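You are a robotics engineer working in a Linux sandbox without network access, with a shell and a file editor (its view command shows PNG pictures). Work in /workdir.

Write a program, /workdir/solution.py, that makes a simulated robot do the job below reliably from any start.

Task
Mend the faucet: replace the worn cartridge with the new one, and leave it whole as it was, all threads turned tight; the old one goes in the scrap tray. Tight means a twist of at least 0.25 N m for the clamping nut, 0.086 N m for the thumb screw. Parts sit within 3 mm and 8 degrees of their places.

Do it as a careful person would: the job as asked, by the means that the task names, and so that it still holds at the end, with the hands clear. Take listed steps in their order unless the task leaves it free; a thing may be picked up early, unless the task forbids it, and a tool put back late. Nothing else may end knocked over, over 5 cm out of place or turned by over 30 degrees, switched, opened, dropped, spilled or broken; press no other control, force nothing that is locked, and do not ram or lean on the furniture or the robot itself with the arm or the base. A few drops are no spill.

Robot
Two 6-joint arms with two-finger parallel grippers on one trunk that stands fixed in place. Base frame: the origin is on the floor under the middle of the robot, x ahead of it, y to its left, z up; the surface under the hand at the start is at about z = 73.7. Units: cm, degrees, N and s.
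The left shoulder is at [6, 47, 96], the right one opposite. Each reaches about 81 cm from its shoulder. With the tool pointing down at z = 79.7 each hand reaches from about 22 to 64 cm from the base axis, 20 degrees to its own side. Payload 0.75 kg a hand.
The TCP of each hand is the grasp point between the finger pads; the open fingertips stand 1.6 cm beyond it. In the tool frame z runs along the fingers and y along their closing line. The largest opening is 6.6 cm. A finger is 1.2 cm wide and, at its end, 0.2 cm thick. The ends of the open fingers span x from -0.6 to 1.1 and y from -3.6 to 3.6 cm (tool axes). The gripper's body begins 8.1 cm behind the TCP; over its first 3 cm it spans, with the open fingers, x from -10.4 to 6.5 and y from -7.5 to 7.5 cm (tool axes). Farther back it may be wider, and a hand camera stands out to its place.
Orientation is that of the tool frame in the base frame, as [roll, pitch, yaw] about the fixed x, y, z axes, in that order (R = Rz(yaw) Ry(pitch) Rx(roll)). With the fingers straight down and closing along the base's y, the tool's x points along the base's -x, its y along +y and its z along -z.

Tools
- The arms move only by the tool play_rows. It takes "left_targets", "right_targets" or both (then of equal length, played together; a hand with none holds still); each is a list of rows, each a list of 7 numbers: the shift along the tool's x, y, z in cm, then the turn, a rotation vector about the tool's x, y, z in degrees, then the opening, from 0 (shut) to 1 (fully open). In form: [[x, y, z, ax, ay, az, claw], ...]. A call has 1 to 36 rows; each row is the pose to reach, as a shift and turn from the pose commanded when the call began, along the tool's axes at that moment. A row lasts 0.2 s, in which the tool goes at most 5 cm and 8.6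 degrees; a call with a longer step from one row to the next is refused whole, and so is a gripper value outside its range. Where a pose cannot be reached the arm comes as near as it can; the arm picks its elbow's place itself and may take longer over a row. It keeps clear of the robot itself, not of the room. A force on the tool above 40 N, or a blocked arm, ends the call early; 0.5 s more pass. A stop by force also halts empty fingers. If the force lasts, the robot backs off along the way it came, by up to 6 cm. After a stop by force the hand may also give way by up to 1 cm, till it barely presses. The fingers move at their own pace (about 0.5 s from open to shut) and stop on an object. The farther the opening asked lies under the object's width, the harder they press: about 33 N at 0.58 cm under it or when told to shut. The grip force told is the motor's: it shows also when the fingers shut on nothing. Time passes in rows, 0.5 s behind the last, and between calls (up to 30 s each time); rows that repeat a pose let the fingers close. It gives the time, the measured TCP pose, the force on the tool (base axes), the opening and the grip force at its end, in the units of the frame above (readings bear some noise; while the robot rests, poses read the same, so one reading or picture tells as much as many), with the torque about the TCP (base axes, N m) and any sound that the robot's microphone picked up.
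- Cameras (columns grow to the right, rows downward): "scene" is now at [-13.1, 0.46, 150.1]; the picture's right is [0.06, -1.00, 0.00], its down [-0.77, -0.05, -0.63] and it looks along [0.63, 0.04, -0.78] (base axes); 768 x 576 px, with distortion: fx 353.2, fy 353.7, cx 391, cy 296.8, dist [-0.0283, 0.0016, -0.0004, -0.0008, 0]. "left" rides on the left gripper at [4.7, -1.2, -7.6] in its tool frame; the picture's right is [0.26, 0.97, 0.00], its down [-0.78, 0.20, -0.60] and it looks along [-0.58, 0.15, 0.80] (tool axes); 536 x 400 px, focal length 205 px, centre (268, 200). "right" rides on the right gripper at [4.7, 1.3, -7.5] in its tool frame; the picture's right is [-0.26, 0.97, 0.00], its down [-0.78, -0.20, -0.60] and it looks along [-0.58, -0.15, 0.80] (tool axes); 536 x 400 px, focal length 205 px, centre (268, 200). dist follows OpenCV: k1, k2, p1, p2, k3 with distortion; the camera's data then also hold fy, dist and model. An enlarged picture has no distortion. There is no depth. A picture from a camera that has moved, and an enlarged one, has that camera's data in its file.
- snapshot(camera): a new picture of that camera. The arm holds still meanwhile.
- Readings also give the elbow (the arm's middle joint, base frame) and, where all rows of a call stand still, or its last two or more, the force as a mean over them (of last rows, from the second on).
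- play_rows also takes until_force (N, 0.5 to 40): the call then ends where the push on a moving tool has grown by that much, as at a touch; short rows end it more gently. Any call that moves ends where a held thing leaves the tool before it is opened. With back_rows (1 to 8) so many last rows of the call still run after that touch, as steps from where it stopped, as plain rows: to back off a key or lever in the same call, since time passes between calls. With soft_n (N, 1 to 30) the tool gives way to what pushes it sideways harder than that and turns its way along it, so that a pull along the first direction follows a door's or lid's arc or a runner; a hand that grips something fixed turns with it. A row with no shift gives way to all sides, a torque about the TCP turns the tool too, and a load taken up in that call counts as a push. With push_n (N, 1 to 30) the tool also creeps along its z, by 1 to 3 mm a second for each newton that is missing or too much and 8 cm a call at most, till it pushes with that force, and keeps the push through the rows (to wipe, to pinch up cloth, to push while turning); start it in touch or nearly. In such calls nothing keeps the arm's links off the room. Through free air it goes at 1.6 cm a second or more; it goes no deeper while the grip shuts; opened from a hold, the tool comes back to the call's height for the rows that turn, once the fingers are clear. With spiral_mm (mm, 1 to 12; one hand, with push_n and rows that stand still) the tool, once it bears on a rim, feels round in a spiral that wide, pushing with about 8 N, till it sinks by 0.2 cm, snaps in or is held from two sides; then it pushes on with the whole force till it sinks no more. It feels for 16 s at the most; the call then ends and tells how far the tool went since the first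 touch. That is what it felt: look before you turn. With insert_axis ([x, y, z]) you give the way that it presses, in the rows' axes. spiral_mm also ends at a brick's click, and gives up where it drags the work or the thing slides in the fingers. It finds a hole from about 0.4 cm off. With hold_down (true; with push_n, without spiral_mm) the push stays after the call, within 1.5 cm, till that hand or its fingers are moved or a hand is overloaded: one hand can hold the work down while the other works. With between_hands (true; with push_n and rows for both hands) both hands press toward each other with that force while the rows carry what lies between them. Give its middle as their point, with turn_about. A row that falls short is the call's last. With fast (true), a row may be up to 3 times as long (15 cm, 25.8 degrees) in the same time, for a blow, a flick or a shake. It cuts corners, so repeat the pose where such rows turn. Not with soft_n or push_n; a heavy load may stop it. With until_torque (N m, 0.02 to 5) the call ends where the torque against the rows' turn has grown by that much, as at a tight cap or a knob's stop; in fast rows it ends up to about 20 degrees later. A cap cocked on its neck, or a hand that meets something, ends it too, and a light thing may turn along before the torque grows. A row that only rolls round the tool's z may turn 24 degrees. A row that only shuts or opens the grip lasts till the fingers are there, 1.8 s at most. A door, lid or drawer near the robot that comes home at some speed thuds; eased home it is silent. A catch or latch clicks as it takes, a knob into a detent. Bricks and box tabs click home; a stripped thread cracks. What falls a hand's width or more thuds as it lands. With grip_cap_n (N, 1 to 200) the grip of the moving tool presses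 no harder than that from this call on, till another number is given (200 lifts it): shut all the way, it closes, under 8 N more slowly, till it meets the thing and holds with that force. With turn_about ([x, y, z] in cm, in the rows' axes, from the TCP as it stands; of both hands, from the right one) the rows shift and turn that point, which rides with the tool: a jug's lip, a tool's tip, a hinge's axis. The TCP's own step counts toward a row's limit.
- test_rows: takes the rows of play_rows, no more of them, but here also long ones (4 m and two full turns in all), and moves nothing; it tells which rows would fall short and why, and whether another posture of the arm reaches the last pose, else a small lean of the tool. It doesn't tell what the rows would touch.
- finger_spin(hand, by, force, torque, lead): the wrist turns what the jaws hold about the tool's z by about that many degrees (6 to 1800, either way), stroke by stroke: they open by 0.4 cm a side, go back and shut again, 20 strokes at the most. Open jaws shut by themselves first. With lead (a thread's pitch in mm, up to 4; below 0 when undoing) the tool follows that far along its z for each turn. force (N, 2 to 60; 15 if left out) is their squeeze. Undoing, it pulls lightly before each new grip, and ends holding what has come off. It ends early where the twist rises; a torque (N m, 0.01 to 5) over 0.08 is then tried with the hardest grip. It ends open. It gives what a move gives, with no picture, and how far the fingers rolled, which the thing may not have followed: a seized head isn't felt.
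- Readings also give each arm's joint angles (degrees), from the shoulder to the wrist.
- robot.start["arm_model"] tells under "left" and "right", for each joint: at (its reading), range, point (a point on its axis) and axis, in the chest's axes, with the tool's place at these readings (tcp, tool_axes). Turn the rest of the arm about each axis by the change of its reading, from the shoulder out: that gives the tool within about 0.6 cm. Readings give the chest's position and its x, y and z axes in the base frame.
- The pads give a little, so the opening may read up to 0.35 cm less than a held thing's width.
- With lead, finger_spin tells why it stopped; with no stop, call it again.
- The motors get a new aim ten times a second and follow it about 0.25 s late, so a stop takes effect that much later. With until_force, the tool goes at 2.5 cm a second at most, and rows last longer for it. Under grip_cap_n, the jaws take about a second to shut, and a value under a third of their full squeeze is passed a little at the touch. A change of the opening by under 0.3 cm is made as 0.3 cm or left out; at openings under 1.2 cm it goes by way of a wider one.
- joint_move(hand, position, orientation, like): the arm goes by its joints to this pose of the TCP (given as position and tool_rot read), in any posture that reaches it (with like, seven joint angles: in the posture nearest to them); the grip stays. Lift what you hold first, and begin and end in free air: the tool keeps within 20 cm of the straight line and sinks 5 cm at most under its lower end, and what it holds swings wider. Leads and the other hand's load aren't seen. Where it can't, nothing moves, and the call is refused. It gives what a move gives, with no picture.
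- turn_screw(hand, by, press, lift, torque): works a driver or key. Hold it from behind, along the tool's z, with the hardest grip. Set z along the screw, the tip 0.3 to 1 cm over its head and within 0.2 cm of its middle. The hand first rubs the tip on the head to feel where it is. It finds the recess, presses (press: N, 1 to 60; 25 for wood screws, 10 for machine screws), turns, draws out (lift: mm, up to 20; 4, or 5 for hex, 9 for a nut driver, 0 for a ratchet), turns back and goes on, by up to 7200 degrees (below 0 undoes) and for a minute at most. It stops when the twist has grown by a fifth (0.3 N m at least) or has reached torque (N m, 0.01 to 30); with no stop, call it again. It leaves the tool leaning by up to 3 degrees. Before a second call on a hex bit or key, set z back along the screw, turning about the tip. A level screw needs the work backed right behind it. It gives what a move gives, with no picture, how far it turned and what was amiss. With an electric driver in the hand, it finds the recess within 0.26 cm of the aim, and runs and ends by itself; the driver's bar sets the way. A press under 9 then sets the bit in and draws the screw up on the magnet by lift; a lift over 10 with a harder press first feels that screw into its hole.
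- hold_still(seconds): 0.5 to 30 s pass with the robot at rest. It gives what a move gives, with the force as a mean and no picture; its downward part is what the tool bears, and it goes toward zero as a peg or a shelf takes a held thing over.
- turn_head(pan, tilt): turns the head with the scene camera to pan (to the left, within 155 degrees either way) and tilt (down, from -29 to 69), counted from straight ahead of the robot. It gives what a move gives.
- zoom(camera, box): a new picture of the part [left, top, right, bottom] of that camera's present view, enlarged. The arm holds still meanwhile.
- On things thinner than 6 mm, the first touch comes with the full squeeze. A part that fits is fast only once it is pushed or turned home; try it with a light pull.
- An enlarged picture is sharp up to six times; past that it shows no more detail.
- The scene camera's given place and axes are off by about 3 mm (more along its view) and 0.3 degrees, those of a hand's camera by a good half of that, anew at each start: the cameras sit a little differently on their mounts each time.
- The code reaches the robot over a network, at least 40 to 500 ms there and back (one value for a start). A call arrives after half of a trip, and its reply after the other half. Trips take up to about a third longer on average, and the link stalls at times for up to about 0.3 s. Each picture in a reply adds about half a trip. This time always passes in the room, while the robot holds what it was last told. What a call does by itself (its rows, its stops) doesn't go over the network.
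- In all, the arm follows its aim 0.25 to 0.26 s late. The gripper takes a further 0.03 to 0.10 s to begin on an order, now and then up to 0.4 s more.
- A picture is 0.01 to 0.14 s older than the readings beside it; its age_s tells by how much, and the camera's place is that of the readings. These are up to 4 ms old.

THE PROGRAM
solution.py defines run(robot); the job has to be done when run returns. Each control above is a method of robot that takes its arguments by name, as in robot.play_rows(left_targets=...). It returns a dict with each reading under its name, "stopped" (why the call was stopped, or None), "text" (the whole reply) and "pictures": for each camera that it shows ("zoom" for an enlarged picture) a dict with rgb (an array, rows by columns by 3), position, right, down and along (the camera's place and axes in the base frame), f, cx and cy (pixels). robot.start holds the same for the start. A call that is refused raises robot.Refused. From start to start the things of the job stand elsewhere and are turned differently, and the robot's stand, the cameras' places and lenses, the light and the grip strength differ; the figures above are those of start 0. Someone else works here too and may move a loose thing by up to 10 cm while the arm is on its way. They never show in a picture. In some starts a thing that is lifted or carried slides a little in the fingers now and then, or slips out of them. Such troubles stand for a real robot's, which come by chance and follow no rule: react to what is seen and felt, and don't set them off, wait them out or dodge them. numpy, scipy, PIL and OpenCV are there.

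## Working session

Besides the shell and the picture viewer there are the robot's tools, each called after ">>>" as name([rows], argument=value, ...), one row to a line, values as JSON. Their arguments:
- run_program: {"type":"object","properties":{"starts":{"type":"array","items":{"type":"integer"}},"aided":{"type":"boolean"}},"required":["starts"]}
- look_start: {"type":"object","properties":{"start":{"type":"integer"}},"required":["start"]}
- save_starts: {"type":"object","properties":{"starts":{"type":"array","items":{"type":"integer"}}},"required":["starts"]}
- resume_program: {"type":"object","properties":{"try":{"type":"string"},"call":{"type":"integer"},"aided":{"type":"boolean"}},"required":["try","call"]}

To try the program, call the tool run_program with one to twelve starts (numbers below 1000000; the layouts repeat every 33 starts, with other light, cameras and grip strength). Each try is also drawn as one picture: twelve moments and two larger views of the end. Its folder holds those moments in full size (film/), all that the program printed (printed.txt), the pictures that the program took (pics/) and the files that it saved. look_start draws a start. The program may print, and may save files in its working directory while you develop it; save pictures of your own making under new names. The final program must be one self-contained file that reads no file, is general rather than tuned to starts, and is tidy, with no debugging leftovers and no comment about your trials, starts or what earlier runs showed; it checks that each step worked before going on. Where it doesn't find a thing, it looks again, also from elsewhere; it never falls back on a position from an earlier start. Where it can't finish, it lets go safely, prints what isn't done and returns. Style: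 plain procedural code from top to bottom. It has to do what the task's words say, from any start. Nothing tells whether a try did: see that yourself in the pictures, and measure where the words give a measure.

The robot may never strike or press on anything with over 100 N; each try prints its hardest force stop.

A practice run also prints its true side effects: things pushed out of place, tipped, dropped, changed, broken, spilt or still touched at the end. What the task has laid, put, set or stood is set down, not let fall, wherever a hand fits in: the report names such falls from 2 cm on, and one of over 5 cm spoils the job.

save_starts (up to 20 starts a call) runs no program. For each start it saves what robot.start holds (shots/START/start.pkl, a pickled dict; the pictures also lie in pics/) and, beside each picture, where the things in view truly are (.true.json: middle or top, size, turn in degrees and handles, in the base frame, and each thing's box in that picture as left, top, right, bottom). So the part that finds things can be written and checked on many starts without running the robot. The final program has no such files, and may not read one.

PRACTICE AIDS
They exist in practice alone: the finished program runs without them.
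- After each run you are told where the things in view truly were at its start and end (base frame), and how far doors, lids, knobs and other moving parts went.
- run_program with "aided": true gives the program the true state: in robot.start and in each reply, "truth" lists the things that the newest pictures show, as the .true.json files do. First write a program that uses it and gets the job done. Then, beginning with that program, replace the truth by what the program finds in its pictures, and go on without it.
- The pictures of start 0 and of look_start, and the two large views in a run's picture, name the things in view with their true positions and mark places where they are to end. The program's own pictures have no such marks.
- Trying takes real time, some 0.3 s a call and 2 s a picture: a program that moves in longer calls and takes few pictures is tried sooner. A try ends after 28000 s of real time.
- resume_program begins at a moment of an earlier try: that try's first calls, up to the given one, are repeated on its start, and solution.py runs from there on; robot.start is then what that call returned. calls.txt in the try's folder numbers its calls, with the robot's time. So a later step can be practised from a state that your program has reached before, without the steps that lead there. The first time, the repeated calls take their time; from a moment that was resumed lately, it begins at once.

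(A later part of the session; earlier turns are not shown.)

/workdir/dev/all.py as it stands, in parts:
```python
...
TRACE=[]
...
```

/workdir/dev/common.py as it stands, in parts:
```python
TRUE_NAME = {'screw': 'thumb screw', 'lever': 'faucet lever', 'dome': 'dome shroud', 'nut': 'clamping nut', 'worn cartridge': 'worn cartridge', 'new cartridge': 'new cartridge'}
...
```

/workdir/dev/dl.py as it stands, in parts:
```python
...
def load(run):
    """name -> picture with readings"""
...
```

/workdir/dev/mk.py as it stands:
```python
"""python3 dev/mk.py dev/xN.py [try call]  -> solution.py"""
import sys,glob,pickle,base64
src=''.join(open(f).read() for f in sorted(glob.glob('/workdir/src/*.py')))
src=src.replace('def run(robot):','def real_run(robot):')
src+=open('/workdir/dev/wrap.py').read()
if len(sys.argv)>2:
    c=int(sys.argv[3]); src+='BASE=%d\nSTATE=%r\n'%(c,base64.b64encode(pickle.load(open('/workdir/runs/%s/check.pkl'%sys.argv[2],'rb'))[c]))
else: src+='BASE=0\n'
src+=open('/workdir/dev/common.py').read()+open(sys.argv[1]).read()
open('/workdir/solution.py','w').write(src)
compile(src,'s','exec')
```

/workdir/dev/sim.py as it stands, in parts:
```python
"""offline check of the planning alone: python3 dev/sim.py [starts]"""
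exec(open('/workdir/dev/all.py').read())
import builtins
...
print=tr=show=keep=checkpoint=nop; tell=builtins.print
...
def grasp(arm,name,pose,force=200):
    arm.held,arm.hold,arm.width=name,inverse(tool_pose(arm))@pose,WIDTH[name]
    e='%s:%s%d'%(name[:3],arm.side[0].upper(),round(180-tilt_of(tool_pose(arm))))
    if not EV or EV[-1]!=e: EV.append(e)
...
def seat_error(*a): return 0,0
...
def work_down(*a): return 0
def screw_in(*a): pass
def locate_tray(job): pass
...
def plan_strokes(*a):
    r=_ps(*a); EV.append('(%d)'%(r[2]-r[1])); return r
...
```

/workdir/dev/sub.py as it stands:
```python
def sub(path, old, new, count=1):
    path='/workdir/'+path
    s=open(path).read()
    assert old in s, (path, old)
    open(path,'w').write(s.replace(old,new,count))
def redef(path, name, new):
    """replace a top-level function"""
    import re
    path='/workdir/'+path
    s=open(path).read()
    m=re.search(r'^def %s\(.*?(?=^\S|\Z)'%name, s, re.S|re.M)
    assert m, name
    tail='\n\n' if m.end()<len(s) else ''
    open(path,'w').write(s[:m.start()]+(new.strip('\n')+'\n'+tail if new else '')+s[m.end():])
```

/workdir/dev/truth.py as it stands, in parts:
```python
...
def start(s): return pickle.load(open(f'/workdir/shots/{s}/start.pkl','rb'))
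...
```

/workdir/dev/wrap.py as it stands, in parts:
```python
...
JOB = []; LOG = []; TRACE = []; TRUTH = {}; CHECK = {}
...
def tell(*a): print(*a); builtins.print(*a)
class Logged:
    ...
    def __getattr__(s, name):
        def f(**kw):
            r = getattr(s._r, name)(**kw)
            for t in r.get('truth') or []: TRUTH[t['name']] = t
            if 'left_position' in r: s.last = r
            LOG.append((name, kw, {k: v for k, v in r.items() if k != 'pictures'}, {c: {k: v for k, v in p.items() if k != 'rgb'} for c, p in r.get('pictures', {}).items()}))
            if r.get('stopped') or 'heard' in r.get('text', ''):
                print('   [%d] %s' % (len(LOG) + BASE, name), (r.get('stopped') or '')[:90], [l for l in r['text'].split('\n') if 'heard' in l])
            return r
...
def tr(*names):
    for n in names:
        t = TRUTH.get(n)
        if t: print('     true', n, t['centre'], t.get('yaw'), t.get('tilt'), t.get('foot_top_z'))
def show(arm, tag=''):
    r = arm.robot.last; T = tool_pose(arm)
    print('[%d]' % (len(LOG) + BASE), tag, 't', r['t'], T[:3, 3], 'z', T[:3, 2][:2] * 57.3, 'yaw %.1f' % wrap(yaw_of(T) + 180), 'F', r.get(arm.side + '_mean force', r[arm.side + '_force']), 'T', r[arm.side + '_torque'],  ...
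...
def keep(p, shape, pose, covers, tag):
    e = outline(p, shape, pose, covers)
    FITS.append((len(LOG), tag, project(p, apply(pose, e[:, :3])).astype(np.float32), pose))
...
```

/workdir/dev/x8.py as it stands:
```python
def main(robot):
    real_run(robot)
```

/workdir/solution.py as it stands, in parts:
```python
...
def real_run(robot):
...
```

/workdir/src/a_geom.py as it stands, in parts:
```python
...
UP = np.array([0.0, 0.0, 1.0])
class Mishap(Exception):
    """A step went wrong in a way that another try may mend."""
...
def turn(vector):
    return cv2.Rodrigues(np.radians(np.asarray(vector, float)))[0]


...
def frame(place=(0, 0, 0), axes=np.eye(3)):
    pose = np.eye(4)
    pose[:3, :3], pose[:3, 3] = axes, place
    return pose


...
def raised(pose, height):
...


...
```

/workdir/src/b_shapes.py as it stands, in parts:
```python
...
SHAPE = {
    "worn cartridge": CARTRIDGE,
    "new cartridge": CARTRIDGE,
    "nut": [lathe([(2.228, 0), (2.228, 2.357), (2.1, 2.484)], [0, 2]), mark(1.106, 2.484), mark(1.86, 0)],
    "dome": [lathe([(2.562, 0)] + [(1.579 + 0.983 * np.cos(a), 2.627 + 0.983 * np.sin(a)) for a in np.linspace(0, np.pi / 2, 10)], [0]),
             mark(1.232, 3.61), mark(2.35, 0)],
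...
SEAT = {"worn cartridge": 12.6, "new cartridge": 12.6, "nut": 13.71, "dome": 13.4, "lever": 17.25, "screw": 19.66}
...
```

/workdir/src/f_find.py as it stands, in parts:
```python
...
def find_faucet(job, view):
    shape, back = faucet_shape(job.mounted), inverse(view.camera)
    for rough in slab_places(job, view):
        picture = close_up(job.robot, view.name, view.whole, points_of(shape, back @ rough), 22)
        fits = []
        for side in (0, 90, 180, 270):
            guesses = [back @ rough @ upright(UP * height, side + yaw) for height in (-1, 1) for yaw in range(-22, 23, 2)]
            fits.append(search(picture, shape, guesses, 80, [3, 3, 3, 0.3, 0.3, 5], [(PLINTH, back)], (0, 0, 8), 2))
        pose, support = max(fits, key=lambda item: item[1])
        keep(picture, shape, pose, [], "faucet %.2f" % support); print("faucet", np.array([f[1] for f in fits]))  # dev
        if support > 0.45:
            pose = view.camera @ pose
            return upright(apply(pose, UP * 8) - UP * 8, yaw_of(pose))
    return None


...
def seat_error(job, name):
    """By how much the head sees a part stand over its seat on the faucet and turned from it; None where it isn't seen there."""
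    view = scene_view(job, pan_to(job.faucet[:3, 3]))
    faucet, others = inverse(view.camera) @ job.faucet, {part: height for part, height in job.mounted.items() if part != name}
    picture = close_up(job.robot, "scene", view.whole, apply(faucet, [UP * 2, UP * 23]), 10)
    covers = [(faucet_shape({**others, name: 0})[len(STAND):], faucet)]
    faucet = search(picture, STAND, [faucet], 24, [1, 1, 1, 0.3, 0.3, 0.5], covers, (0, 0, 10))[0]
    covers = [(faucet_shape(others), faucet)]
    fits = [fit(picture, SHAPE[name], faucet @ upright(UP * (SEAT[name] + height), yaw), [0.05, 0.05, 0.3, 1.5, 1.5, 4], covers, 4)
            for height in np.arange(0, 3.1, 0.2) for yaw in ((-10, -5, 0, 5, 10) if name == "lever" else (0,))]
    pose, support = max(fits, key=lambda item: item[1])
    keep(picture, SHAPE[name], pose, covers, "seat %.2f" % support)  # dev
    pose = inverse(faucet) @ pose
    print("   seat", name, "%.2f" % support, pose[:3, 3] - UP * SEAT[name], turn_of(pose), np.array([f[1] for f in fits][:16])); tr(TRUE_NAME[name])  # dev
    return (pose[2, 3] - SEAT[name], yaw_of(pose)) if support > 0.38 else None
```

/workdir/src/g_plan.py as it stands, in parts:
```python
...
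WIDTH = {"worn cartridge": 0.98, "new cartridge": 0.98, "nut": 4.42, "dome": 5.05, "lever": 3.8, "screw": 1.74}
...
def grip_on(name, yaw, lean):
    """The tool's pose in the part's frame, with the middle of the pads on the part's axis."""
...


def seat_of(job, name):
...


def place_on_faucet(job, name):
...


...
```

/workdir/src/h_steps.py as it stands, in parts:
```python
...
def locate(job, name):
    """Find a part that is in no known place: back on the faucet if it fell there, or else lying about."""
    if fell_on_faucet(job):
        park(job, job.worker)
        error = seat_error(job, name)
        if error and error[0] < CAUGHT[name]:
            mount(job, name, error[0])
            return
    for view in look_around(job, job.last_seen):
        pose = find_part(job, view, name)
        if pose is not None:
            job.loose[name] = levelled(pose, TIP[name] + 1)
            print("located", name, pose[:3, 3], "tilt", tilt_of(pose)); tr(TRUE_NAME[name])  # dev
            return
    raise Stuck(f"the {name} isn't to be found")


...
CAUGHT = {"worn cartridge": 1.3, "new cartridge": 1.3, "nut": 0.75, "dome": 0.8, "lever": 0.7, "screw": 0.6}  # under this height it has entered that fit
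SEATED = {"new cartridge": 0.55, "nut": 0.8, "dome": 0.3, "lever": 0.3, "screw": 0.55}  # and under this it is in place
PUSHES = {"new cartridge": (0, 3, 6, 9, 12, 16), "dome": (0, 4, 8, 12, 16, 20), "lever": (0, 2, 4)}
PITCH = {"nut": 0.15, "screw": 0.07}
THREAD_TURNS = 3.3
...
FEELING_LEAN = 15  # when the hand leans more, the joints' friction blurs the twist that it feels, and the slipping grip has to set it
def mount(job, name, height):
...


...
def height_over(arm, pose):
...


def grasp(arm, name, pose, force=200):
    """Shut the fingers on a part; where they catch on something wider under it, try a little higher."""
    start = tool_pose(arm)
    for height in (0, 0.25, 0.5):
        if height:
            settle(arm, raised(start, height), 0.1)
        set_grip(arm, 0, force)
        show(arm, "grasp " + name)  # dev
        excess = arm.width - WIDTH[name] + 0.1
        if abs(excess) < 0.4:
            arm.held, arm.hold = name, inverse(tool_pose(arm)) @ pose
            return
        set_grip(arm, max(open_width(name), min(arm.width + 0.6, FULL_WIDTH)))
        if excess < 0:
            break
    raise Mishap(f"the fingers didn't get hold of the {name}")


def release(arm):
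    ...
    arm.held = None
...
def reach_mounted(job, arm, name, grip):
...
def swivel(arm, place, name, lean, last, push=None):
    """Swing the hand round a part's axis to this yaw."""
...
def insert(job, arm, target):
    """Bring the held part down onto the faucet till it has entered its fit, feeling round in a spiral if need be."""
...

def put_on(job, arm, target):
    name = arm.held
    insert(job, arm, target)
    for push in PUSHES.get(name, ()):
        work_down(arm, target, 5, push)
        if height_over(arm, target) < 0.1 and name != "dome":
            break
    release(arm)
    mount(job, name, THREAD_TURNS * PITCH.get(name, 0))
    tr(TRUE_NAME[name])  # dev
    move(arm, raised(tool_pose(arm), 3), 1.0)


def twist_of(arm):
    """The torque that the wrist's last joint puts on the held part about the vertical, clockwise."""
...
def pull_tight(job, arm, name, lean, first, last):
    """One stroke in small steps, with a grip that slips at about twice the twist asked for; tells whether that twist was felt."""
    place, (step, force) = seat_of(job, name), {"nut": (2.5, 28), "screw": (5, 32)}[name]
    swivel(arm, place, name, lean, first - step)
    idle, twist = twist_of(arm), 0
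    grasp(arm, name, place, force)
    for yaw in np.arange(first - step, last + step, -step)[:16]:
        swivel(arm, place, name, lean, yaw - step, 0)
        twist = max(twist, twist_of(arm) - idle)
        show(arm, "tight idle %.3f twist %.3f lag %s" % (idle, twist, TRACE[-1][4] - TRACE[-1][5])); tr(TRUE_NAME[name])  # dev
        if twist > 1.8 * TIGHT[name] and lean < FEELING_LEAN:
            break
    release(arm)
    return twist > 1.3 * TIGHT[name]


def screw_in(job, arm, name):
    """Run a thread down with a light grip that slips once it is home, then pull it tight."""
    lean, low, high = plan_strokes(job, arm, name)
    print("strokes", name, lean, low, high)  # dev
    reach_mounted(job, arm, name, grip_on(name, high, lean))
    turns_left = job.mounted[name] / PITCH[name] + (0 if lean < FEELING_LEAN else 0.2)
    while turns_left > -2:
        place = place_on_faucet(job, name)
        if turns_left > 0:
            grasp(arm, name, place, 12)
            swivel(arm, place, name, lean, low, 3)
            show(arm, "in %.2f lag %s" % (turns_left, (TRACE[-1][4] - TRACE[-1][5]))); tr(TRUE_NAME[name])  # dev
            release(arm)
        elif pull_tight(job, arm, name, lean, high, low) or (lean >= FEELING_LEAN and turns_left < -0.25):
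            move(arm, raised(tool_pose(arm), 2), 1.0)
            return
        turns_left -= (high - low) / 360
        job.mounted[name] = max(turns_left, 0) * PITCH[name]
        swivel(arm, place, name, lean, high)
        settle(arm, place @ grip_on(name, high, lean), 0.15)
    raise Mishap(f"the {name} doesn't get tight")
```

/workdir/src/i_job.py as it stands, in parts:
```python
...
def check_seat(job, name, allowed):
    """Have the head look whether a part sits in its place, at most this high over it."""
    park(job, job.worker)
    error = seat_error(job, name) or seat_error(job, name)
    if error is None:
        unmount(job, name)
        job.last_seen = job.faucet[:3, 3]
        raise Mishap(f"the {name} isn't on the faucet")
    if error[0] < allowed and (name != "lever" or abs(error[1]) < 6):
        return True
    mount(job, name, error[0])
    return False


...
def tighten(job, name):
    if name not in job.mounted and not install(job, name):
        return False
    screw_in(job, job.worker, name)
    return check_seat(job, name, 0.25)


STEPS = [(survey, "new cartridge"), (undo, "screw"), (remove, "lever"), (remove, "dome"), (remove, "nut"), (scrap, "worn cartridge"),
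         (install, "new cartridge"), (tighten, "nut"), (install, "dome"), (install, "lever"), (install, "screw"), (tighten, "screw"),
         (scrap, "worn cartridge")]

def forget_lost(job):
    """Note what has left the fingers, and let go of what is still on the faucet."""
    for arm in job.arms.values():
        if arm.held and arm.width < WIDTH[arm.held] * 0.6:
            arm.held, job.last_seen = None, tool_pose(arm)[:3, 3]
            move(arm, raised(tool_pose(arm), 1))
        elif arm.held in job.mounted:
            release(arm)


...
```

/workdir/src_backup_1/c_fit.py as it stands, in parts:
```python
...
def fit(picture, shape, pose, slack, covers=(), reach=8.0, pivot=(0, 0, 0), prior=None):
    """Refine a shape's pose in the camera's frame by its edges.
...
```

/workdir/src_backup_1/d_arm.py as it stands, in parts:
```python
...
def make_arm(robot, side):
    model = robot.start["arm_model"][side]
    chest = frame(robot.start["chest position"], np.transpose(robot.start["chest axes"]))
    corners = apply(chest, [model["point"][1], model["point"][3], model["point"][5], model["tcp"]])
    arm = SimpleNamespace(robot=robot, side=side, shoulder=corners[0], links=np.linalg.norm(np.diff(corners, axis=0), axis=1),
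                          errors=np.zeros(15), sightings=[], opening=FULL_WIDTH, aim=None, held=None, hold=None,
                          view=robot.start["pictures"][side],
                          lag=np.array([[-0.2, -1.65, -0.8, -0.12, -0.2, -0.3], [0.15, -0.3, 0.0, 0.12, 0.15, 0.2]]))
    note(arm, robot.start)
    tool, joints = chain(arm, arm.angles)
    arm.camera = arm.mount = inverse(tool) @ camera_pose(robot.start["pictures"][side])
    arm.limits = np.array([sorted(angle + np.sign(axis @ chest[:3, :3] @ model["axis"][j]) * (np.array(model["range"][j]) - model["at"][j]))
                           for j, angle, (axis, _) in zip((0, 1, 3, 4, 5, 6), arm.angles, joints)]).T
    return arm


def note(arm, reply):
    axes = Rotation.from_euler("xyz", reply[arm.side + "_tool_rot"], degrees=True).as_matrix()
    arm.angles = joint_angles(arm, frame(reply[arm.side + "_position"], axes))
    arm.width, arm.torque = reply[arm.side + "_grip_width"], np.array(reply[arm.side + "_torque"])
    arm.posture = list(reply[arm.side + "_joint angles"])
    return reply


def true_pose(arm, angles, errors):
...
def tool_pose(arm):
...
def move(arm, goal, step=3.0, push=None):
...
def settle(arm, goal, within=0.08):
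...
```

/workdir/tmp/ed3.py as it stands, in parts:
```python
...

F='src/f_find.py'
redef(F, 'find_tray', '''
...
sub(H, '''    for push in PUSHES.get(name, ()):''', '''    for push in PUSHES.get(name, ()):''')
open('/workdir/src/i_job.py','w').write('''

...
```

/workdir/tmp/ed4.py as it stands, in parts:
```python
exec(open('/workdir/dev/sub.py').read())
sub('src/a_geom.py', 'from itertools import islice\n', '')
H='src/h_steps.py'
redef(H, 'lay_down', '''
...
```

```bash
cd /workdir && cat > tmp/ed5.py <<'EOF'
exec(open('/workdir/dev/sub.py').read())
H='src/h_steps.py'; J='src/i_job.py'
sub(H, '''    place, (step, force) = seat_of(job, name), {"nut": (2.5, 28), "screw": (5, 32)}[name]''', '''    place, (step, force) = seat_of(job, name), {"nut": (2.5, 27), "screw": (5, 32)}[name]''')
sub(H, '-step)[:16]:', '-step)[:12]:')
sub(H, '''            swivel(arm, place, name, lean, low, 3)
''', '''            swivel(arm, place, name, lean, max(low, high - turns_left * 360), 3)
''')
sub(H, '''        turns_left -= (high - low) / 360
''', '''        turns_left = max(turns_left - (high - low) / 360, 0) if turns_left > 0 else turns_left - 0.1
''')
sub(H, '''(lean >= FEELING_LEAN and turns_left < -0.25)''', '''(lean >= FEELING_LEAN and turns_left < 0)''')
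redef(H, 'screw_in', '''
def screw_in(job, arm, name):
    """Run a thread down with a light grip that slips once it is home, then pull it tight."""
    lean, low, high = plan_strokes(job, arm, name)
    print("strokes", name, lean, low, high)  # dev
    reach_mounted(job, arm, name, grip_on(name, high, lean))
    angle_left, pulls = 360 * job.mounted[name] / PITCH[name] + (0 if lean < FEELING_LEAN else 60), 0
    while pulls < 8:
        place = place_on_faucet(job, name)
        if angle_left > 0:
            stroke = min(angle_left, high - low)
            grasp(arm, name, place, 12 if pulls < 2 else 22)
            swivel(arm, place, name, lean, high - stroke, 3)
            show(arm, "in %.0f lag %s" % (angle_left, (TRACE[-1][4] - TRACE[-1][5]))); tr(TRUE_NAME[name])  # dev
            angle_left -= stroke
            job.mounted[name] = angle_left / 360 * PITCH[name]
            release(arm)
        elif pull_tight(job, arm, name, lean, high, low) or (lean >= FEELING_LEAN and pulls):
            move(arm, raised(tool_pose(arm), 2), 1.0)
            return
        else:
            angle_left, pulls = 90, pulls + 1
        swivel(arm, place, name, lean, high)
        settle(arm, place @ grip_on(name, high, lean), 0.15)
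    raise Mishap(f"the {name} doesn't get tight")
''')
redef(H, 'put_on', '''
def put_on(job, arm, target):
    """Fit the held part and press it home; the dome is home when it has snapped on."""
    name, arm.snapped = arm.held, False
    insert(job, arm, target)
    for push in PUSHES.get(name, ()):
        work_down(arm, target, 5, push)
        if height_over(arm, target) < (-0.6 if name == "dome" else 0.1) or arm.snapped and push:
            break
    release(arm)
    mount(job, name, THREAD_TURNS * PITCH.get(name, 0))
    tr(TRUE_NAME[name])  # dev
    move(arm, raised(tool_pose(arm), 3), 1.0)
''')
sub('src/d_arm.py', '''    arm.posture = list(reply[arm.side + "_joint angles"])
''', '''    arm.posture = list(reply[arm.side + "_joint angles"])
    arm.snapped |= "snap" in reply.get("text", "").partition("heard:")[2].partition("\\n")[0]
''')
sub('src/d_arm.py', '''held=None, hold=None,
                          view=''', '''held=None, hold=None,
                          snapped=False, missed=None, view=''')
sub(H, '''            break
    raise Mishap(f"the fingers didn't get hold''', '''            break
    arm.missed = name
    raise Mishap(f"the fingers didn't get hold''')
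sub(H, '"dome": 0.3, "lever": 0.3, "screw": 0.55}', '"dome": 0.35, "lever": 0.38, "screw": 0.6}')
sub(J, '(install, "screw"), ', '')
sub(J, '''    return check_seat(job, name, 0.25)''', '''    return name == "screw" or check_seat(job, name, 0.33)''')
sub(J, 'error = seat_error(job, name) or seat_error(job, name)', 'error = seat_error(job, name)')
redef(J, 'forget_lost', '''
def take_stock(job):
    """After a mishap: note what has left the fingers, let go of what is still on the faucet, and look for what wasn't there."""
    for arm in job.arms.values():
        missed, arm.missed = arm.missed, None
        if arm.held and arm.width < WIDTH[arm.held] * 0.6:
            arm.held, job.last_seen = None, tool_pose(arm)[:3, 3]
            move(arm, raised(tool_pose(arm), 1))
        elif arm.held in job.mounted:
            release(arm)
        elif missed in job.mounted:
            check_seat(job, missed, SEATED.get(missed, 0.5))
''')
s=open('/workdir/'+J).read().replace('forget_lost','take_stock'); open('/workdir/'+J,'w').write(s)
F='src/f_find.py'
sub(F, '''        pose, support = max(fits, key=lambda item: item[1])
        keep(picture, shape, pose, [], "faucet %.2f" % support); print("faucet", np.array([f[1] for f in fits]))  # dev
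''', '''        levers = [fit(picture, SHAPE["lever"], pose @ frame(UP * SEAT["lever"]), [0.1, 0.1, 0.1, 1, 1, 1], reach=3)[1] for pose, _ in fits]
        pose, support = fits[np.argmax(np.add(levers, [2 * support for _, support in fits]))]
        keep(picture, shape, pose, [], "faucet %.2f" % support); print("faucet", np.array([f[1] for f in fits]), np.array(levers))  # dev
''')
sub(F, 'if support > 0.38 else None', 'if support > 0.36 else None')
open('/workdir/dev/x11.py','w').write('''
def main(robot):
    rng = np.random.default_rng(int(abs(robot.start['left_position'][0] * 1000 + robot.start['right_position'][1] * 7777)) + SEED)
    real = Logged.__getattr__(robot, 'play_rows'); S = dict(n=0, armed=None, seen=set())
    def play_rows(**kw):
        job = JOB[0]; side = 'left' if 'left_targets' in kw else 'right'; arm = job.arms[side]; rows = kw[side + '_targets']
        if arm.held and arm.held not in job.mounted and kw.get('fast'):
            if job.done not in S['seen']:
                S['seen'].add(job.done); S['armed'] = int(rng.integers(3, 42)) if rng.random() < 0.5 else None
            if S['armed'] is not None:
                k = S['armed']
                if k >= len(rows): S['armed'] -= len(rows)
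                else:
                    S['armed'] = None
                    rows = [list(r) for r in rows[:k + 3]]
                    for r in rows[k:]: r[6] = min((WIDTH[arm.held] + 0.8) / 6.6, 1)
                    real(fast=True, **{side + '_targets': rows})
                    real(**{side + '_targets': [[0, 0, -2.5, 0, 0, 0, rows[-1][6]]] * 2})
                    r = real(**{side + '_targets': [[0, 0, 0, 0, 0, 0, 0]] * 4})
                    t = TRUTH.get(TRUE_NAME[arm.held], {})
                    tell('DROP', arm.held, np.round(r[side + '_position']), '->', t.get('centre'), t.get('tilt'))
                    return dict(r, stopped='left')
        return real(**kw)
    robot.play_rows = play_rows
    real_run(robot)
SEED = 0
''')
EOF
python3 tmp/ed5.py && python3 dev/mk.py dev/x11.py && timeout 300 python3 dev/sim.py 0; grep -B3 -A3 "seat new cartridge 0.35" runs/032_*/dev.txt | cut -c1-200; python3 - <<'EOF'
import pickle
L=pickle.load(open('/workdir/runs/032_start9/log.pkl','rb'))
for l in L:
    if 'snap' in l[2].get('text','') and l[0]=='play_rows': print([k for k in l[2] if 'left' not in k and 'right' not in k], l[2].get('heard')); break
EOF
```

```text
0 47 (180) scr:L0 lev:L0 @42,34 dom:L0 @54,32 (180) nut:L0 @46,44 wor:L18 @34,-10 new:L0 nut:L0 dom:L0 lev:L0 2s
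runs/032_start13/dev.txt-      down 5 0 [ 0.03 -0.33  0.24] [-3.4, 1.5, 8.5] [37.9, 13.1, 89.6]
runs/032_start13/dev.txt-      down 5 3 [ 0.03 -0.29  0.07] [-1.1, -0.3, 11.4] [37.9, 13.2, 89.4]
runs/032_start13/dev.txt-     true new cartridge [37.9, 13.2, 89.4] -94.0 3 [86.0, 92.8]
runs/032_start13/dev.txt:   seat new cartridge 0.35 [ 0.04 -0.07  0.17] [ 0.17  0.36 -2.69] [0.35 0.35 0.35 0.23 0.21 0.21 0.2  0.2  0.19 0.17 0.19 0.19 0.19 0.15 0.15 0.16]
runs/032_start13/dev.txt-     true new cartridge [37.9, 13.2, 89.4] -94.0 3 [86.0, 92.8]
runs/032_start13/dev.txt-   seat new cartridge 0.54 [-0.    0.02  0.22] [ 2.89 -0.02 -0.94] [0.34 0.54 0.34 0.24 0.22 0.21 0.21 0.2  0.19 0.17 0.19 0.19 0.18 0.15 0.14 0.16]
runs/032_start13/dev.txt-     true new cartridge [37.9, 13.2, 89.4] -94.0 3 [86.0, 92.8]
['stopped', 'text', 't', 'chest position', 'chest axes', 'head pan, tilt', 'heard', 'truth'] snap
```

```bash
cd /workdir && cat > tmp/ed6.py <<'EOF'
exec(open('/workdir/dev/sub.py').read())
sub('src/d_arm.py', '''"snap" in reply.get("text", "").partition("heard:")[2].partition("\\n")[0]''', '''"snap" in (reply.get("heard") or "")''')
sub('src/f_find.py', '''    pose, support = max(fits, key=lambda item: item[1])
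    keep(picture, SHAPE[name], pose, covers, "seat''', '''    fits += [fit(picture, SHAPE[name], pose @ frame(axes=turn([x, y, 0])), [0.08, 0.08, 0.3, 1.5, 1.5, 4], covers, 4)
             for pose, _ in sorted(fits, key=lambda item: -item[1])[:4] for x in (-3, 0, 3) for y in (-3, 0, 3)]
    pose, support = max(fits, key=lambda item: item[1])
    keep(picture, SHAPE[name], pose, covers, "seat''')
EOF
python3 tmp/ed6.py && python3 dev/mk.py dev/x11.py
```

```text
(no output)
```

>>> run_program(starts=[15,16,17,18,20,21,22,23], aided=true)

```text
start 15: the program ran to its end; ended at 407 s after 295 calls; force stops 0; side effects: tp old was dropped, not set down; picture: runs/033_start15/film.png
truly, at the start (base frame, cm): new cartridge middle [47.4, 0.0, 77.4], turned -23.0 degrees; faucet lever middle [38.8, 13.6, 92.8], turned -76.0 degrees; dome shroud middle [42.0, 14.4, 89.2], turned -76.0 degrees; thumb screw middle [42.0, 14.4, 93.8], turned -76.0 degrees; scrap top [43.8, -14.2, 74.5], turned 72.0 degrees; scrap tray middle [43.8, -14.2, 75.5], turned 72.0 degrees; drilled block middle [22.6, 30.1, 75.2], turned -76.0 degrees
truly, at the end (base frame, cm): new cartridge middle [47.4, 0.0, 77.4], turned -23.0 degrees; faucet lever middle [41.4, 32.8, 75.7], turned -48.0 degrees; clamping nut middle [34.8, 40.9, 75.3], turned -138.0 degrees; dome shroud middle [60.8, 38.3, 75.8], turned -99.0 degrees; thumb screw middle [43.9, 35.0, 76.6], turned 130.0 degrees; worn cartridge middle [54.9, 16.6, 75.6], turned -137.0 degrees; scrap top [43.8, -14.2, 74.5], turned 72.0 degrees; drilled block middle [22.6, 30.1, 75.2], turned -76.0 degrees
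DROP dome [55. 37. 78.] -> [60.8, 38.3, 75.8] 0
[100] MISHAP the dome slipped out of the fingers
DROP worn cartridge [42. -2. 98.] -> [54.9, 16.6, 75.6] 90
[185] MISHAP the worn cartridge slipped out of the fingers
[197] MISHAP the worn cartridge lies out of reach
[206] MISHAP the worn cartridge lies out of reach
[218] MISHAP the worn cartridge lies out of reach
[227] MISHAP the worn cartridge lies out of reach
[236] MISHAP the worn cartridge lies out of reach
[245] MISHAP the worn cartridge lies out of reach
[254] MISHAP the worn cartridge lies out of reach
[268] MISHAP the worn cartridge lies out of reach
[277] MISHAP the worn cartridge lies out of reach
[286] MISHAP the worn cartridge lies out of reach
[295] MISHAP the worn cartridge lies out of reach
STUCK too many tries failed
calls 295 pictures 112 real 466 s

start 16: the program ran to its end; ended at 429 s after 305 calls; force stops 0; side effects: tp nut on the floor; picture: runs/033_start16/film.png
truly, at the start (base frame, cm): new cartridge middle [31.7, 16.3, 76.9], turned 18.0 degrees; faucet lever middle [42.5, 16.4, 92.4], turned -101.0 degrees; dome shroud middle [45.8, 15.7, 88.8], turned -101.0 degrees; thumb screw middle [45.8, 15.7, 93.3], turned -101.0 degrees; scrap top [46.5, -4.7, 74.0], turned -77.0 degrees; drilled block middle [34.9, 38.3, 74.7], turned -101.0 degrees; scrap tray middle [46.5, -4.7, 75.0], turned -77.0 degrees
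truly, at the end (base frame, cm): new cartridge middle [22.6, 21.3, 75.1], turned 84.0 degrees; faucet lever middle [45.7, 38.3, 75.2], turned -85.0 degrees; dome shroud middle [60.8, 34.8, 75.4], turned -81.0 degrees; thumb screw middle [49.0, 38.6, 76.2], turned 98.0 degrees; worn cartridge middle [46.0, -3.0, 77.3], turned 119.0 degrees; scrap top [46.5, -4.7, 74.0], turned -77.0 degrees; drilled block middle [34.9, 38.3, 74.7], turned -101.0 degrees; dehumidifier switch middle [41.2, -45.6, 72.8], turned to -0.0 degrees (shut 0.0, open 50.0); humidity dial middle [37.3, -68.2, 72.6], turned to 0.0 degrees (shut 0.0, open 180.0)
truly, parts that move: dehumidifier switch turns from 0 (shut) to 50 (open) degrees: -0 at the start, -0 to -0 on the way, -0 at the end; humidity dial turns from 0 (shut) to 180 (open) degrees: 0 at the start, 0 to 0 on the way, 0 at the end
DROP lever [48. 38. 80.] -> [45.7, 38.3, 75.2] 0
[80] MISHAP the lever slipped out of the fingers
DROP dome [46. 16. 93.] -> [45.8, 15.8, 88.9] 0
[98] MISHAP the dome slipped out of the fingers
[101] MISHAP the arm met something on its way
DROP nut [ 46.  49. 100.] -> [52.8, 65.2, 0.9] 0
[175] MISHAP the nut slipped out of the fingers
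DROP new cartridge [34. 16. 98.] -> [22.6, 21.3, 75.1] 90
[259] MISHAP the new cartridge slipped out of the fingers
[265] MISHAP the new cartridge lies out of reach
[269] MISHAP the new cartridge lies out of reach
[273] MISHAP the new cartridge lies out of reach
[277] MISHAP the new cartridge lies out of reach
[281] MISHAP the new cartridge lies out of reach
[285] MISHAP the new cartridge lies out of reach
[289] MISHAP the new cartridge lies out of reach
[293] MISHAP the new cartridge lies out of reach
[297] MISHAP the new cartridge lies out of reach
[301] MISHAP the new cartridge lies out of reach
[305] MISHAP the new cartridge lies out of reach
STUCK too many tries failed
calls 305 pictures 86 real 445 s

start 17: the program ran to its end; ended at 1131 s after 643 calls; force stops 0; side effects: none; picture: runs/033_start17/film.png
truly, at the start (base frame, cm): new cartridge middle [29.7, 4.7, 77.5], turned 178.0 degrees; faucet lever middle [40.3, 14.1, 92.9], turned -90.0 degrees; dome shroud middle [43.7, 14.1, 89.3], turned -90.0 degrees; thumb screw middle [43.7, 14.1, 93.9], turned -90.0 degrees; scrap top [41.5, -17.9, 74.6], turned 0.0 degrees; drilled block middle [28.8, 34.2, 75.3], turned -90.0 degrees; scrap tray middle [41.5, -17.9, 75.6], turned 0.0 degrees; leaflet middle [63.2, -9.6, 87.5], turned -96.0 degrees
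truly, at the end (base frame, cm): new cartridge middle [43.6, 14.1, 90.1], turned -93.0 degrees; faucet lever middle [61.7, 33.0, 75.7], turned -149.0 degrees; clamping nut middle [43.7, 14.1, 89.1], turned 155.0 degrees; dome shroud middle [43.7, 14.1, 89.3], turned -107.0 degrees; thumb screw middle [72.9, 30.6, 75.4], turned 35.0 degrees; worn cartridge middle [42.1, -18.1, 77.9], turned -169.0 degrees; scrap top [41.5, -17.9, 74.6], turned 0.0 degrees; drilled block middle [28.8, 34.2, 75.3], turned -90.0 degrees; dehumidifier switch middle [50.8, -46.9, 73.4], turned to -0.0 degrees (shut 0.0, open 50.0)
truly, parts that move: dehumidifier switch turns from 0 (shut) to 50 (open) degrees: -0 at the start, -0 to -0 on the way, -0 at the end
DROP dome [57. 35. 78.] -> [57.5, 35.0, 76.0] 1
[99] MISHAP the dome finds no footing there
DROP new cartridge [43. 14. 96.] -> [43.6, 14.2, 91.1] 0
[210] MISHAP the new cartridge slipped out of the fingers
DROP nut [43. 14. 94.] -> [43.7, 14.1, 89.6] 0
[275] MISHAP the nut slipped out of the fingers
[278] MISHAP the arm met something on its way
[297] MISHAP the nut slipped out of the fingers
[418] MISHAP the dome is no longer where it was
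DROP dome [44. 14. 95.] -> [43.7, 14.1, 89.5] 0
[444] MISHAP the dome slipped out of the fingers
DROP lever [45. 35. 95.] -> [42.4, 33.1, 75.8] 0
[500] MISHAP the lever slipped out of the fingers
[526] MISHAP the lever finds no footing there
[534] MISHAP the lever finds no footing there
[541] MISHAP the lever finds no footing there
[548] MISHAP the lever finds no footing there
[591] MISHAP the lever had fallen over
[609] MISHAP the lever is no longer where it was
[617] MISHAP the lever is no longer where it was
[625] MISHAP the lever is no longer where it was
[633] MISHAP the lever is no longer where it was
[641] MISHAP the lever is no longer where it was
STUCK too many tries failed
calls 643 pictures 111 real 1082 s

start 18: the program ran to its end; ended at 513 s after 338 calls; force stops 0; side effects: tp new is still touched; tp old was dropped, not set down; picture: runs/033_start18/film.png
truly, at the start (base frame, cm): new cartridge middle [27.0, 10.7, 77.3], turned -34.0 degrees; faucet lever middle [38.2, 19.5, 92.7], turned -93.0 degrees; dome shroud middle [41.5, 19.4, 89.1], turned -92.0 degrees; thumb screw middle [41.5, 19.4, 93.7], turned -92.0 degrees; scrap top [32.7, -9.5, 74.4], turned -171.0 degrees; drilled block middle [27.4, 40.0, 75.1], turned -92.0 degrees
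truly, at the end (base frame, cm): new cartridge middle [30.3, 47.2, 107.1], turned -86.0 degrees; faucet lever middle [41.2, 38.6, 75.6], turned -39.0 degrees; clamping nut middle [30.4, 47.2, 106.2], turned -17.0 degrees; dome shroud middle [55.6, 40.9, 75.7], turned -104.0 degrees; thumb screw middle [43.3, 41.1, 76.5], turned 141.0 degrees; worn cartridge middle [32.8, -9.3, 77.7], turned -159.0 degrees; scrap top [32.7, -9.5, 74.4], turned -171.0 degrees; drilled block middle [27.4, 40.0, 75.1], turned -92.0 degrees; dehumidifier switch middle [46.3, -41.9, 73.2], turned to -0.0 degrees (shut 0.0, open 50.0); humidity dial middle [45.9, -64.9, 73.0], turned to 0.0 degrees (shut 0.0, open 180.0)
truly, parts that move: dehumidifier switch turns from 0 (shut) to 50 (open) degrees: -0 at the start, -0 to -0 on the way, -0 at the end; humidity dial turns from 0 (shut) to 180 (open) degrees: 0 at the start, 0 to 0 on the way, 0 at the end
DROP lever [43. 41. 88.] -> [41.2, 38.6, 75.6] 0
[76] MISHAP the lever slipped out of the fingers
DROP dome [42. 19. 98.] -> [41.5, 19.4, 89.3] 0
[95] MISHAP the dome slipped out of the fingers
DROP worn cartridge [32. -8. 85.] -> [32.8, -9.3, 77.7] 0
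[186] MISHAP the worn cartridge slipped out of the fingers
DROP new cartridge [42. 19. 95.] -> [41.4, 19.4, 90.8] 1
DROP nut [41. 19. 94.] -> [41.5, 19.4, 89.4] 0
[265] MISHAP the nut slipped out of the fingers
[278] MISHAP the nut lies out of reach
[284] MISHAP the nut lies out of reach
[290] MISHAP the nut lies out of reach
[296] MISHAP the nut lies out of reach
[302] MISHAP the nut lies out of reach
[308] MISHAP the nut lies out of reach
[314] MISHAP the nut lies out of reach
[320] MISHAP the nut lies out of reach
[326] MISHAP the nut lies out of reach
[332] MISHAP the nut lies out of reach
[338] MISHAP the nut lies out of reach
STUCK too many tries failed
calls 338 pictures 105 real 572 s

start 20: the program ran to its end; ended at 433 s after 320 calls; force stops 0; side effects: none; picture: runs/033_start20/film.png
truly, at the start (base frame, cm): new cartridge middle [54.0, 12.5, 76.9], turned -110.0 degrees; faucet lever middle [40.0, 25.5, 92.4], turned -90.0 degrees; dome shroud middle [43.4, 25.5, 88.8], turned -90.0 degrees; thumb screw middle [43.4, 25.5, 93.4], turned -90.0 degrees; scrap top [38.7, -2.9, 74.0], turned 111.0 degrees; scrap tray middle [38.7, -2.9, 75.0], turned 111.0 degrees; drilled block middle [28.3, 45.5, 74.7], turned -90.0 degrees
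truly, at the end (base frame, cm): new cartridge middle [43.4, 25.5, 89.6], turned -89.0 degrees; faucet lever middle [42.3, 44.3, 75.2], turned -43.0 degrees; clamping nut middle [45.1, 46.5, 77.0], turned 2.0 degrees; dome shroud middle [56.4, 47.1, 75.4], turned -40.0 degrees; worn cartridge middle [39.4, -3.3, 77.3], turned -159.0 degrees; scrap top [38.7, -2.9, 74.0], turned 111.0 degrees; drilled block middle [28.3, 45.5, 74.7], turned -90.0 degrees; humidity dial middle [51.6, -58.4, 72.6], turned to 0.0 degrees (shut 0.0, open 180.0)
truly, parts that move: humidity dial turns from 0 (shut) to 180 (open) degrees: 0 at the start, 0 to 0 on the way, 0 at the end; dehumidifier switch turns from 0 (shut) to 50 (open) degrees: -0 at the start, -0 to -0 on the way, -0 at the end
DROP lever [44. 25. 99.] -> [40.0, 25.6, 92.2] 3
[76] MISHAP the lever slipped out of the fingers
DROP new cartridge [43. 25. 94.] -> [43.4, 25.6, 90.6] 1
DROP nut [ 45.  34. 100.] -> [45.1, 46.5, 77.0] 21
[260] MISHAP the nut slipped out of the fingers
[280] MISHAP the nut lies out of reach
[284] MISHAP the nut lies out of reach
[288] MISHAP the nut lies out of reach
[292] MISHAP the nut lies out of reach
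[296] MISHAP the nut lies out of reach
[300] MISHAP the nut lies out of reach
[304] MISHAP the nut lies out of reach
[308] MISHAP the nut lies out of reach
[312] MISHAP the nut lies out of reach
[316] MISHAP the nut lies out of reach
[320] MISHAP the nut lies out of reach
STUCK too many tries failed
calls 320 pictures 85 real 465 s

start 21: the program ran to its end; ended at 689 s after 479 calls; force stops 0; side effects: none; picture: runs/033_start21/film.png
truly, at the start (base frame, cm): new cartridge middle [25.8, -5.5, 77.6], turned 114.0 degrees; faucet lever middle [39.2, 7.1, 93.1], turned -87.0 degrees; dome shroud middle [42.5, 7.2, 89.5], turned -87.0 degrees; thumb screw middle [42.5, 7.2, 94.0], turned -87.0 degrees; scrap top [44.0, -11.7, 74.7], turned 31.0 degrees; drilled block middle [26.6, 26.5, 75.4], turned -87.0 degrees; scrap tray middle [44.0, -11.7, 75.7], turned 31.0 degrees
truly, at the end (base frame, cm): new cartridge middle [42.6, 7.2, 90.2], turned 95.0 degrees; faucet lever middle [42.4, 25.1, 75.9], turned -46.0 degrees; clamping nut middle [42.5, 7.2, 89.2], turned -90.0 degrees; dome shroud middle [37.7, 25.5, 76.9], turned -44.0 degrees; thumb screw middle [44.9, 27.4, 76.9], turned 149.0 degrees; worn cartridge middle [44.6, -12.3, 78.0], turned -40.0 degrees; scrap top [44.0, -11.7, 74.7], turned 31.0 degrees; drilled block middle [26.6, 26.5, 75.4], turned -87.0 degrees; dehumidifier switch middle [52.8, -53.4, 73.5], turned to -0.0 degrees (shut 0.0, open 50.0)
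truly, parts that move: dehumidifier switch turns from 0 (shut) to 50 (open) degrees: -0 at the start, -0 to -0 on the way, -0 at the end
DROP dome [ 40.  35. 101.] -> [53.1, 33.8, 76.1] 180
[102] MISHAP the dome slipped out of the fingers
DROP nut [39. 37. 81.] -> [39.3, 36.4, 75.6] 0
[158] MISHAP the nut slipped out of the fingers
DROP new cartridge [43.  7. 97.] -> [42.5, 6.9, 91.0] 7
[204] MISHAP the new cartridge slipped out of the fingers
DROP dome [47. 38. 86.] -> [37.7, 25.5, 76.9] 90
[384] MISHAP the dome slipped out of the fingers
[394] MISHAP the dome lies out of reach
[403] MISHAP the dome lies out of reach
[411] MISHAP the dome lies out of reach
[419] MISHAP the dome lies out of reach
[427] MISHAP the dome lies out of reach
[436] MISHAP the dome lies out of reach
[444] MISHAP the dome lies out of reach
[453] MISHAP the dome lies out of reach
[461] MISHAP the dome lies out of reach
[470] MISHAP the dome lies out of reach
[479] MISHAP the dome lies out of reach
STUCK too many tries failed
calls 479 pictures 138 real 700 s

start 22: the program ran to its end; ended at 1025 s after 747 calls; force stops 1, the hardest at 40 N; side effects: none; picture: runs/033_start22/film.png
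truly, at the start (base frame, cm): new cartridge middle [40.2, -7.1, 78.0], turned 93.0 degrees; faucet lever middle [37.1, 15.1, 93.5], turned -86.0 degrees; dome shroud middle [40.4, 15.3, 89.9], turned -86.0 degrees; thumb screw middle [40.4, 15.3, 94.4], turned -86.0 degrees; scrap top [40.8, -16.7, 75.1], turned 4.0 degrees; scrap tray middle [40.8, -16.7, 76.1], turned 4.0 degrees; drilled block middle [24.0, 34.2, 75.8], turned -86.0 degrees
truly, at the end (base frame, cm): faucet lever middle [37.2, 14.6, 93.3], turned -80.0 degrees; dome shroud middle [40.4, 15.4, 89.9], turned -77.0 degrees; thumb screw middle [23.0, 25.8, 76.0], turned 157.0 degrees; worn cartridge middle [41.6, -16.7, 78.4], turned -145.0 degrees; scrap top [40.8, -16.7, 75.1], turned 4.0 degrees; drilled block middle [23.8, 35.3, 75.8], turned -85.0 degrees; dehumidifier switch middle [52.4, -45.0, 73.9], turned to -0.0 degrees (shut 0.0, open 50.0)
truly, parts that move: dehumidifier switch turns from 0 (shut) to 50 (open) degrees: -0 at the start, -0 to -0 on the way, -0 at the end
DROP new cartridge [40. 17. 99.] -> [40.5, 14.9, 91.4] 9
[212] MISHAP the new cartridge slipped out of the fingers
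[226] MISHAP the new cartridge is no longer where it was
DROP nut [ 42.  36. 101.] -> [38.7, 43.8, 76.0] 0
[285] MISHAP the nut slipped out of the fingers
[482] MISHAP the lever didn't sit right
[525] MISHAP the fingers didn't get hold of the lever
[556] MISHAP the fingers didn't get hold of the lever
[587] MISHAP the fingers didn't get hold of the lever
[618] MISHAP the fingers didn't get hold of the lever
[649] MISHAP the fingers didn't get hold of the lever
[654] MISHAP the lever isn't on the faucet
[683] MISHAP the lever is no longer where it was
[709] MISHAP the fingers didn't get hold of the lever
[714] MISHAP the lever isn't on the faucet
[740] MISHAP the fingers didn't get hold of the lever
[745] MISHAP the lever isn't on the faucet
STUCK too many tries failed
calls 747 pictures 146 real 1403 s

start 23: the program ran to its end; ended at 712 s after 391 calls; force stops 6, the hardest at 54 N; side effects: none; picture: runs/033_start23/film.png
truly, at the start (base frame, cm): new cartridge middle [34.2, 12.5, 78.0], turned -94.0 degrees; faucet lever middle [35.7, 25.8, 93.4], turned -80.0 degrees; dome shroud middle [39.0, 26.3, 89.8], turned -80.0 degrees; thumb screw middle [39.0, 26.3, 94.4], turned -80.0 degrees; scrap top [42.4, -5.6, 75.1], turned 10.0 degrees; drilled block middle [20.9, 43.5, 75.8], turned -80.0 degrees
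truly, at the end (base frame, cm): new cartridge middle [34.2, 12.5, 78.0], turned -94.0 degrees; faucet lever middle [35.7, 25.7, 93.2], turned -80.0 degrees; dome shroud middle [39.0, 26.3, 89.8], turned -80.0 degrees; thumb screw middle [39.0, 26.3, 94.6], turned 50.0 degrees; scrap top [42.4, -5.6, 75.1], turned 10.0 degrees; drilled block middle [20.9, 43.5, 75.8], turned -80.0 degrees
[100] MISHAP the fingers didn't get hold of the lever
[126] MISHAP the fingers didn't get hold of the lever
[152] MISHAP the fingers didn't get hold of the lever
[178] MISHAP the fingers didn't get hold of the lever
[204] MISHAP the fingers didn't get hold of the lever
[230] MISHAP the fingers didn't get hold of the lever
[256] MISHAP the fingers didn't get hold of the lever
[282] MISHAP the fingers didn't get hold of the lever
[308] MISHAP the fingers didn't get hold of the lever
[334] MISHAP the fingers didn't get hold of the lever
[360] MISHAP the fingers didn't get hold of the lever
[386] MISHAP the fingers didn't get hold of the lever
STUCK too many tries failed
calls 391 pictures 60 real 627 s
```

```bash
cd /workdir && awk '/pulled/{f=1} f' runs/033_start23/dev.txt | sed -E 's/ t [0-9.]+ / /; s/ T \[[^]]*\]//; s/lag \[[^]]*\]//' | cut -c1-150 | head -14; grep -E "sight|faucet" runs/033_start23/dev.txt | head -5 | cut -c1-130; grep "grasp lever" runs/032_*/dev.txt | awk '{print $(NF-1)}' | sort | uniq -c | xargs;  grep "grasp lever" runs/033_start22/dev.txt | awk '{print $(NF-1)}' | xargs; for n in nut dome screw "new cart" "worn cart"; do grep -h "grasp $n" runs/032_*/dev.txt | awk '{print $(NF-1)}' | sort | sed -n '1p;$p' | xargs; done
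```

```text
[78] pulled 1 0.72 [39.01 26.56 96.87] z [0.34 0.68] yaw 57.4 F [1.7, 1.3, -8.4] w 1.65 33.3
     true thumb screw [38.9, 26.1, 95.4] 93.0 1 [94.1, 96.7]
== checkpoint 81 remove lever
   sight 0.69 [-0.05 -0.01  0.01  0.06 -0.12 -0.17] [-0.03 -0.01  0.01  0.04 -0.08 -0.13]
   [86] play_rows stopped in row 6 (left hand): the force on the tool passed its limit at 46 N (the readings []
   [88] play_rows stopped in row 4 (left hand): the force on the tool passed its limit at 46 N (the readings []
   [91] play_rows stopped in row 4 (left hand): the force on the tool passed its limit at 48 N (the readings []
   [93] play_rows stopped in row 4 (left hand): the force on the tool passed its limit at 44 N (the readings []
   [95] play_rows stopped in row 5 (left hand): the force on the tool passed its limit at 43 N (the readings []
   [99] play_rows stopped in row 1 (left hand): the force on the tool passed its limit at 54 N (the readings []
[99] grasp lever [39.06 26.68 96.09] z [ 2.79 -0.89] yaw -21.4 F [-14.55, 3.34, 33.61] w 2.16 0.1
Trying again: the fingers didn't get hold of the lever
[100] MISHAP the fingers didn't get hold of the lever
== checkpoint 100 remove lever
faucet [0.62 0.31 0.54 0.32] [0.58 0.34 0.35 0.36]
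   sight 0.72 [-0.22 -0.42 -0.07 -0.52  1.27  1.33] [ 0.   -0.    0.    0.03  0.05  0.02]
   sight 0.74 [-0.02  0.21 -0.02 -0.04  0.18  0.32] [-0.    0.01 -0.01 -0.02  0.04  0.12]
   sight 0.73 [ 0.01 -0.05 -0.    0.01 -0.03 -0.05] [ 0.   -0.01 -0.    0.   -0.01 -0.02]
   sight 0.71 [-0.04  0.02 -0.03  0.14  0.03  0.05] [-0.02  0.01 -0.02  0.07  0.02  0.04]
4 3.7 5 3.71 1 3.72 3 3.74 5 3.79 4 3.8 1 3.81 1 3.82
3.73 3.79 3.81 0.0 1.76 1.44 1.84 0.0 0.0 0.0
4.33 4.47
4.93 5.04
1.6 1.71
0.9 0.96
0.9 0.96
```

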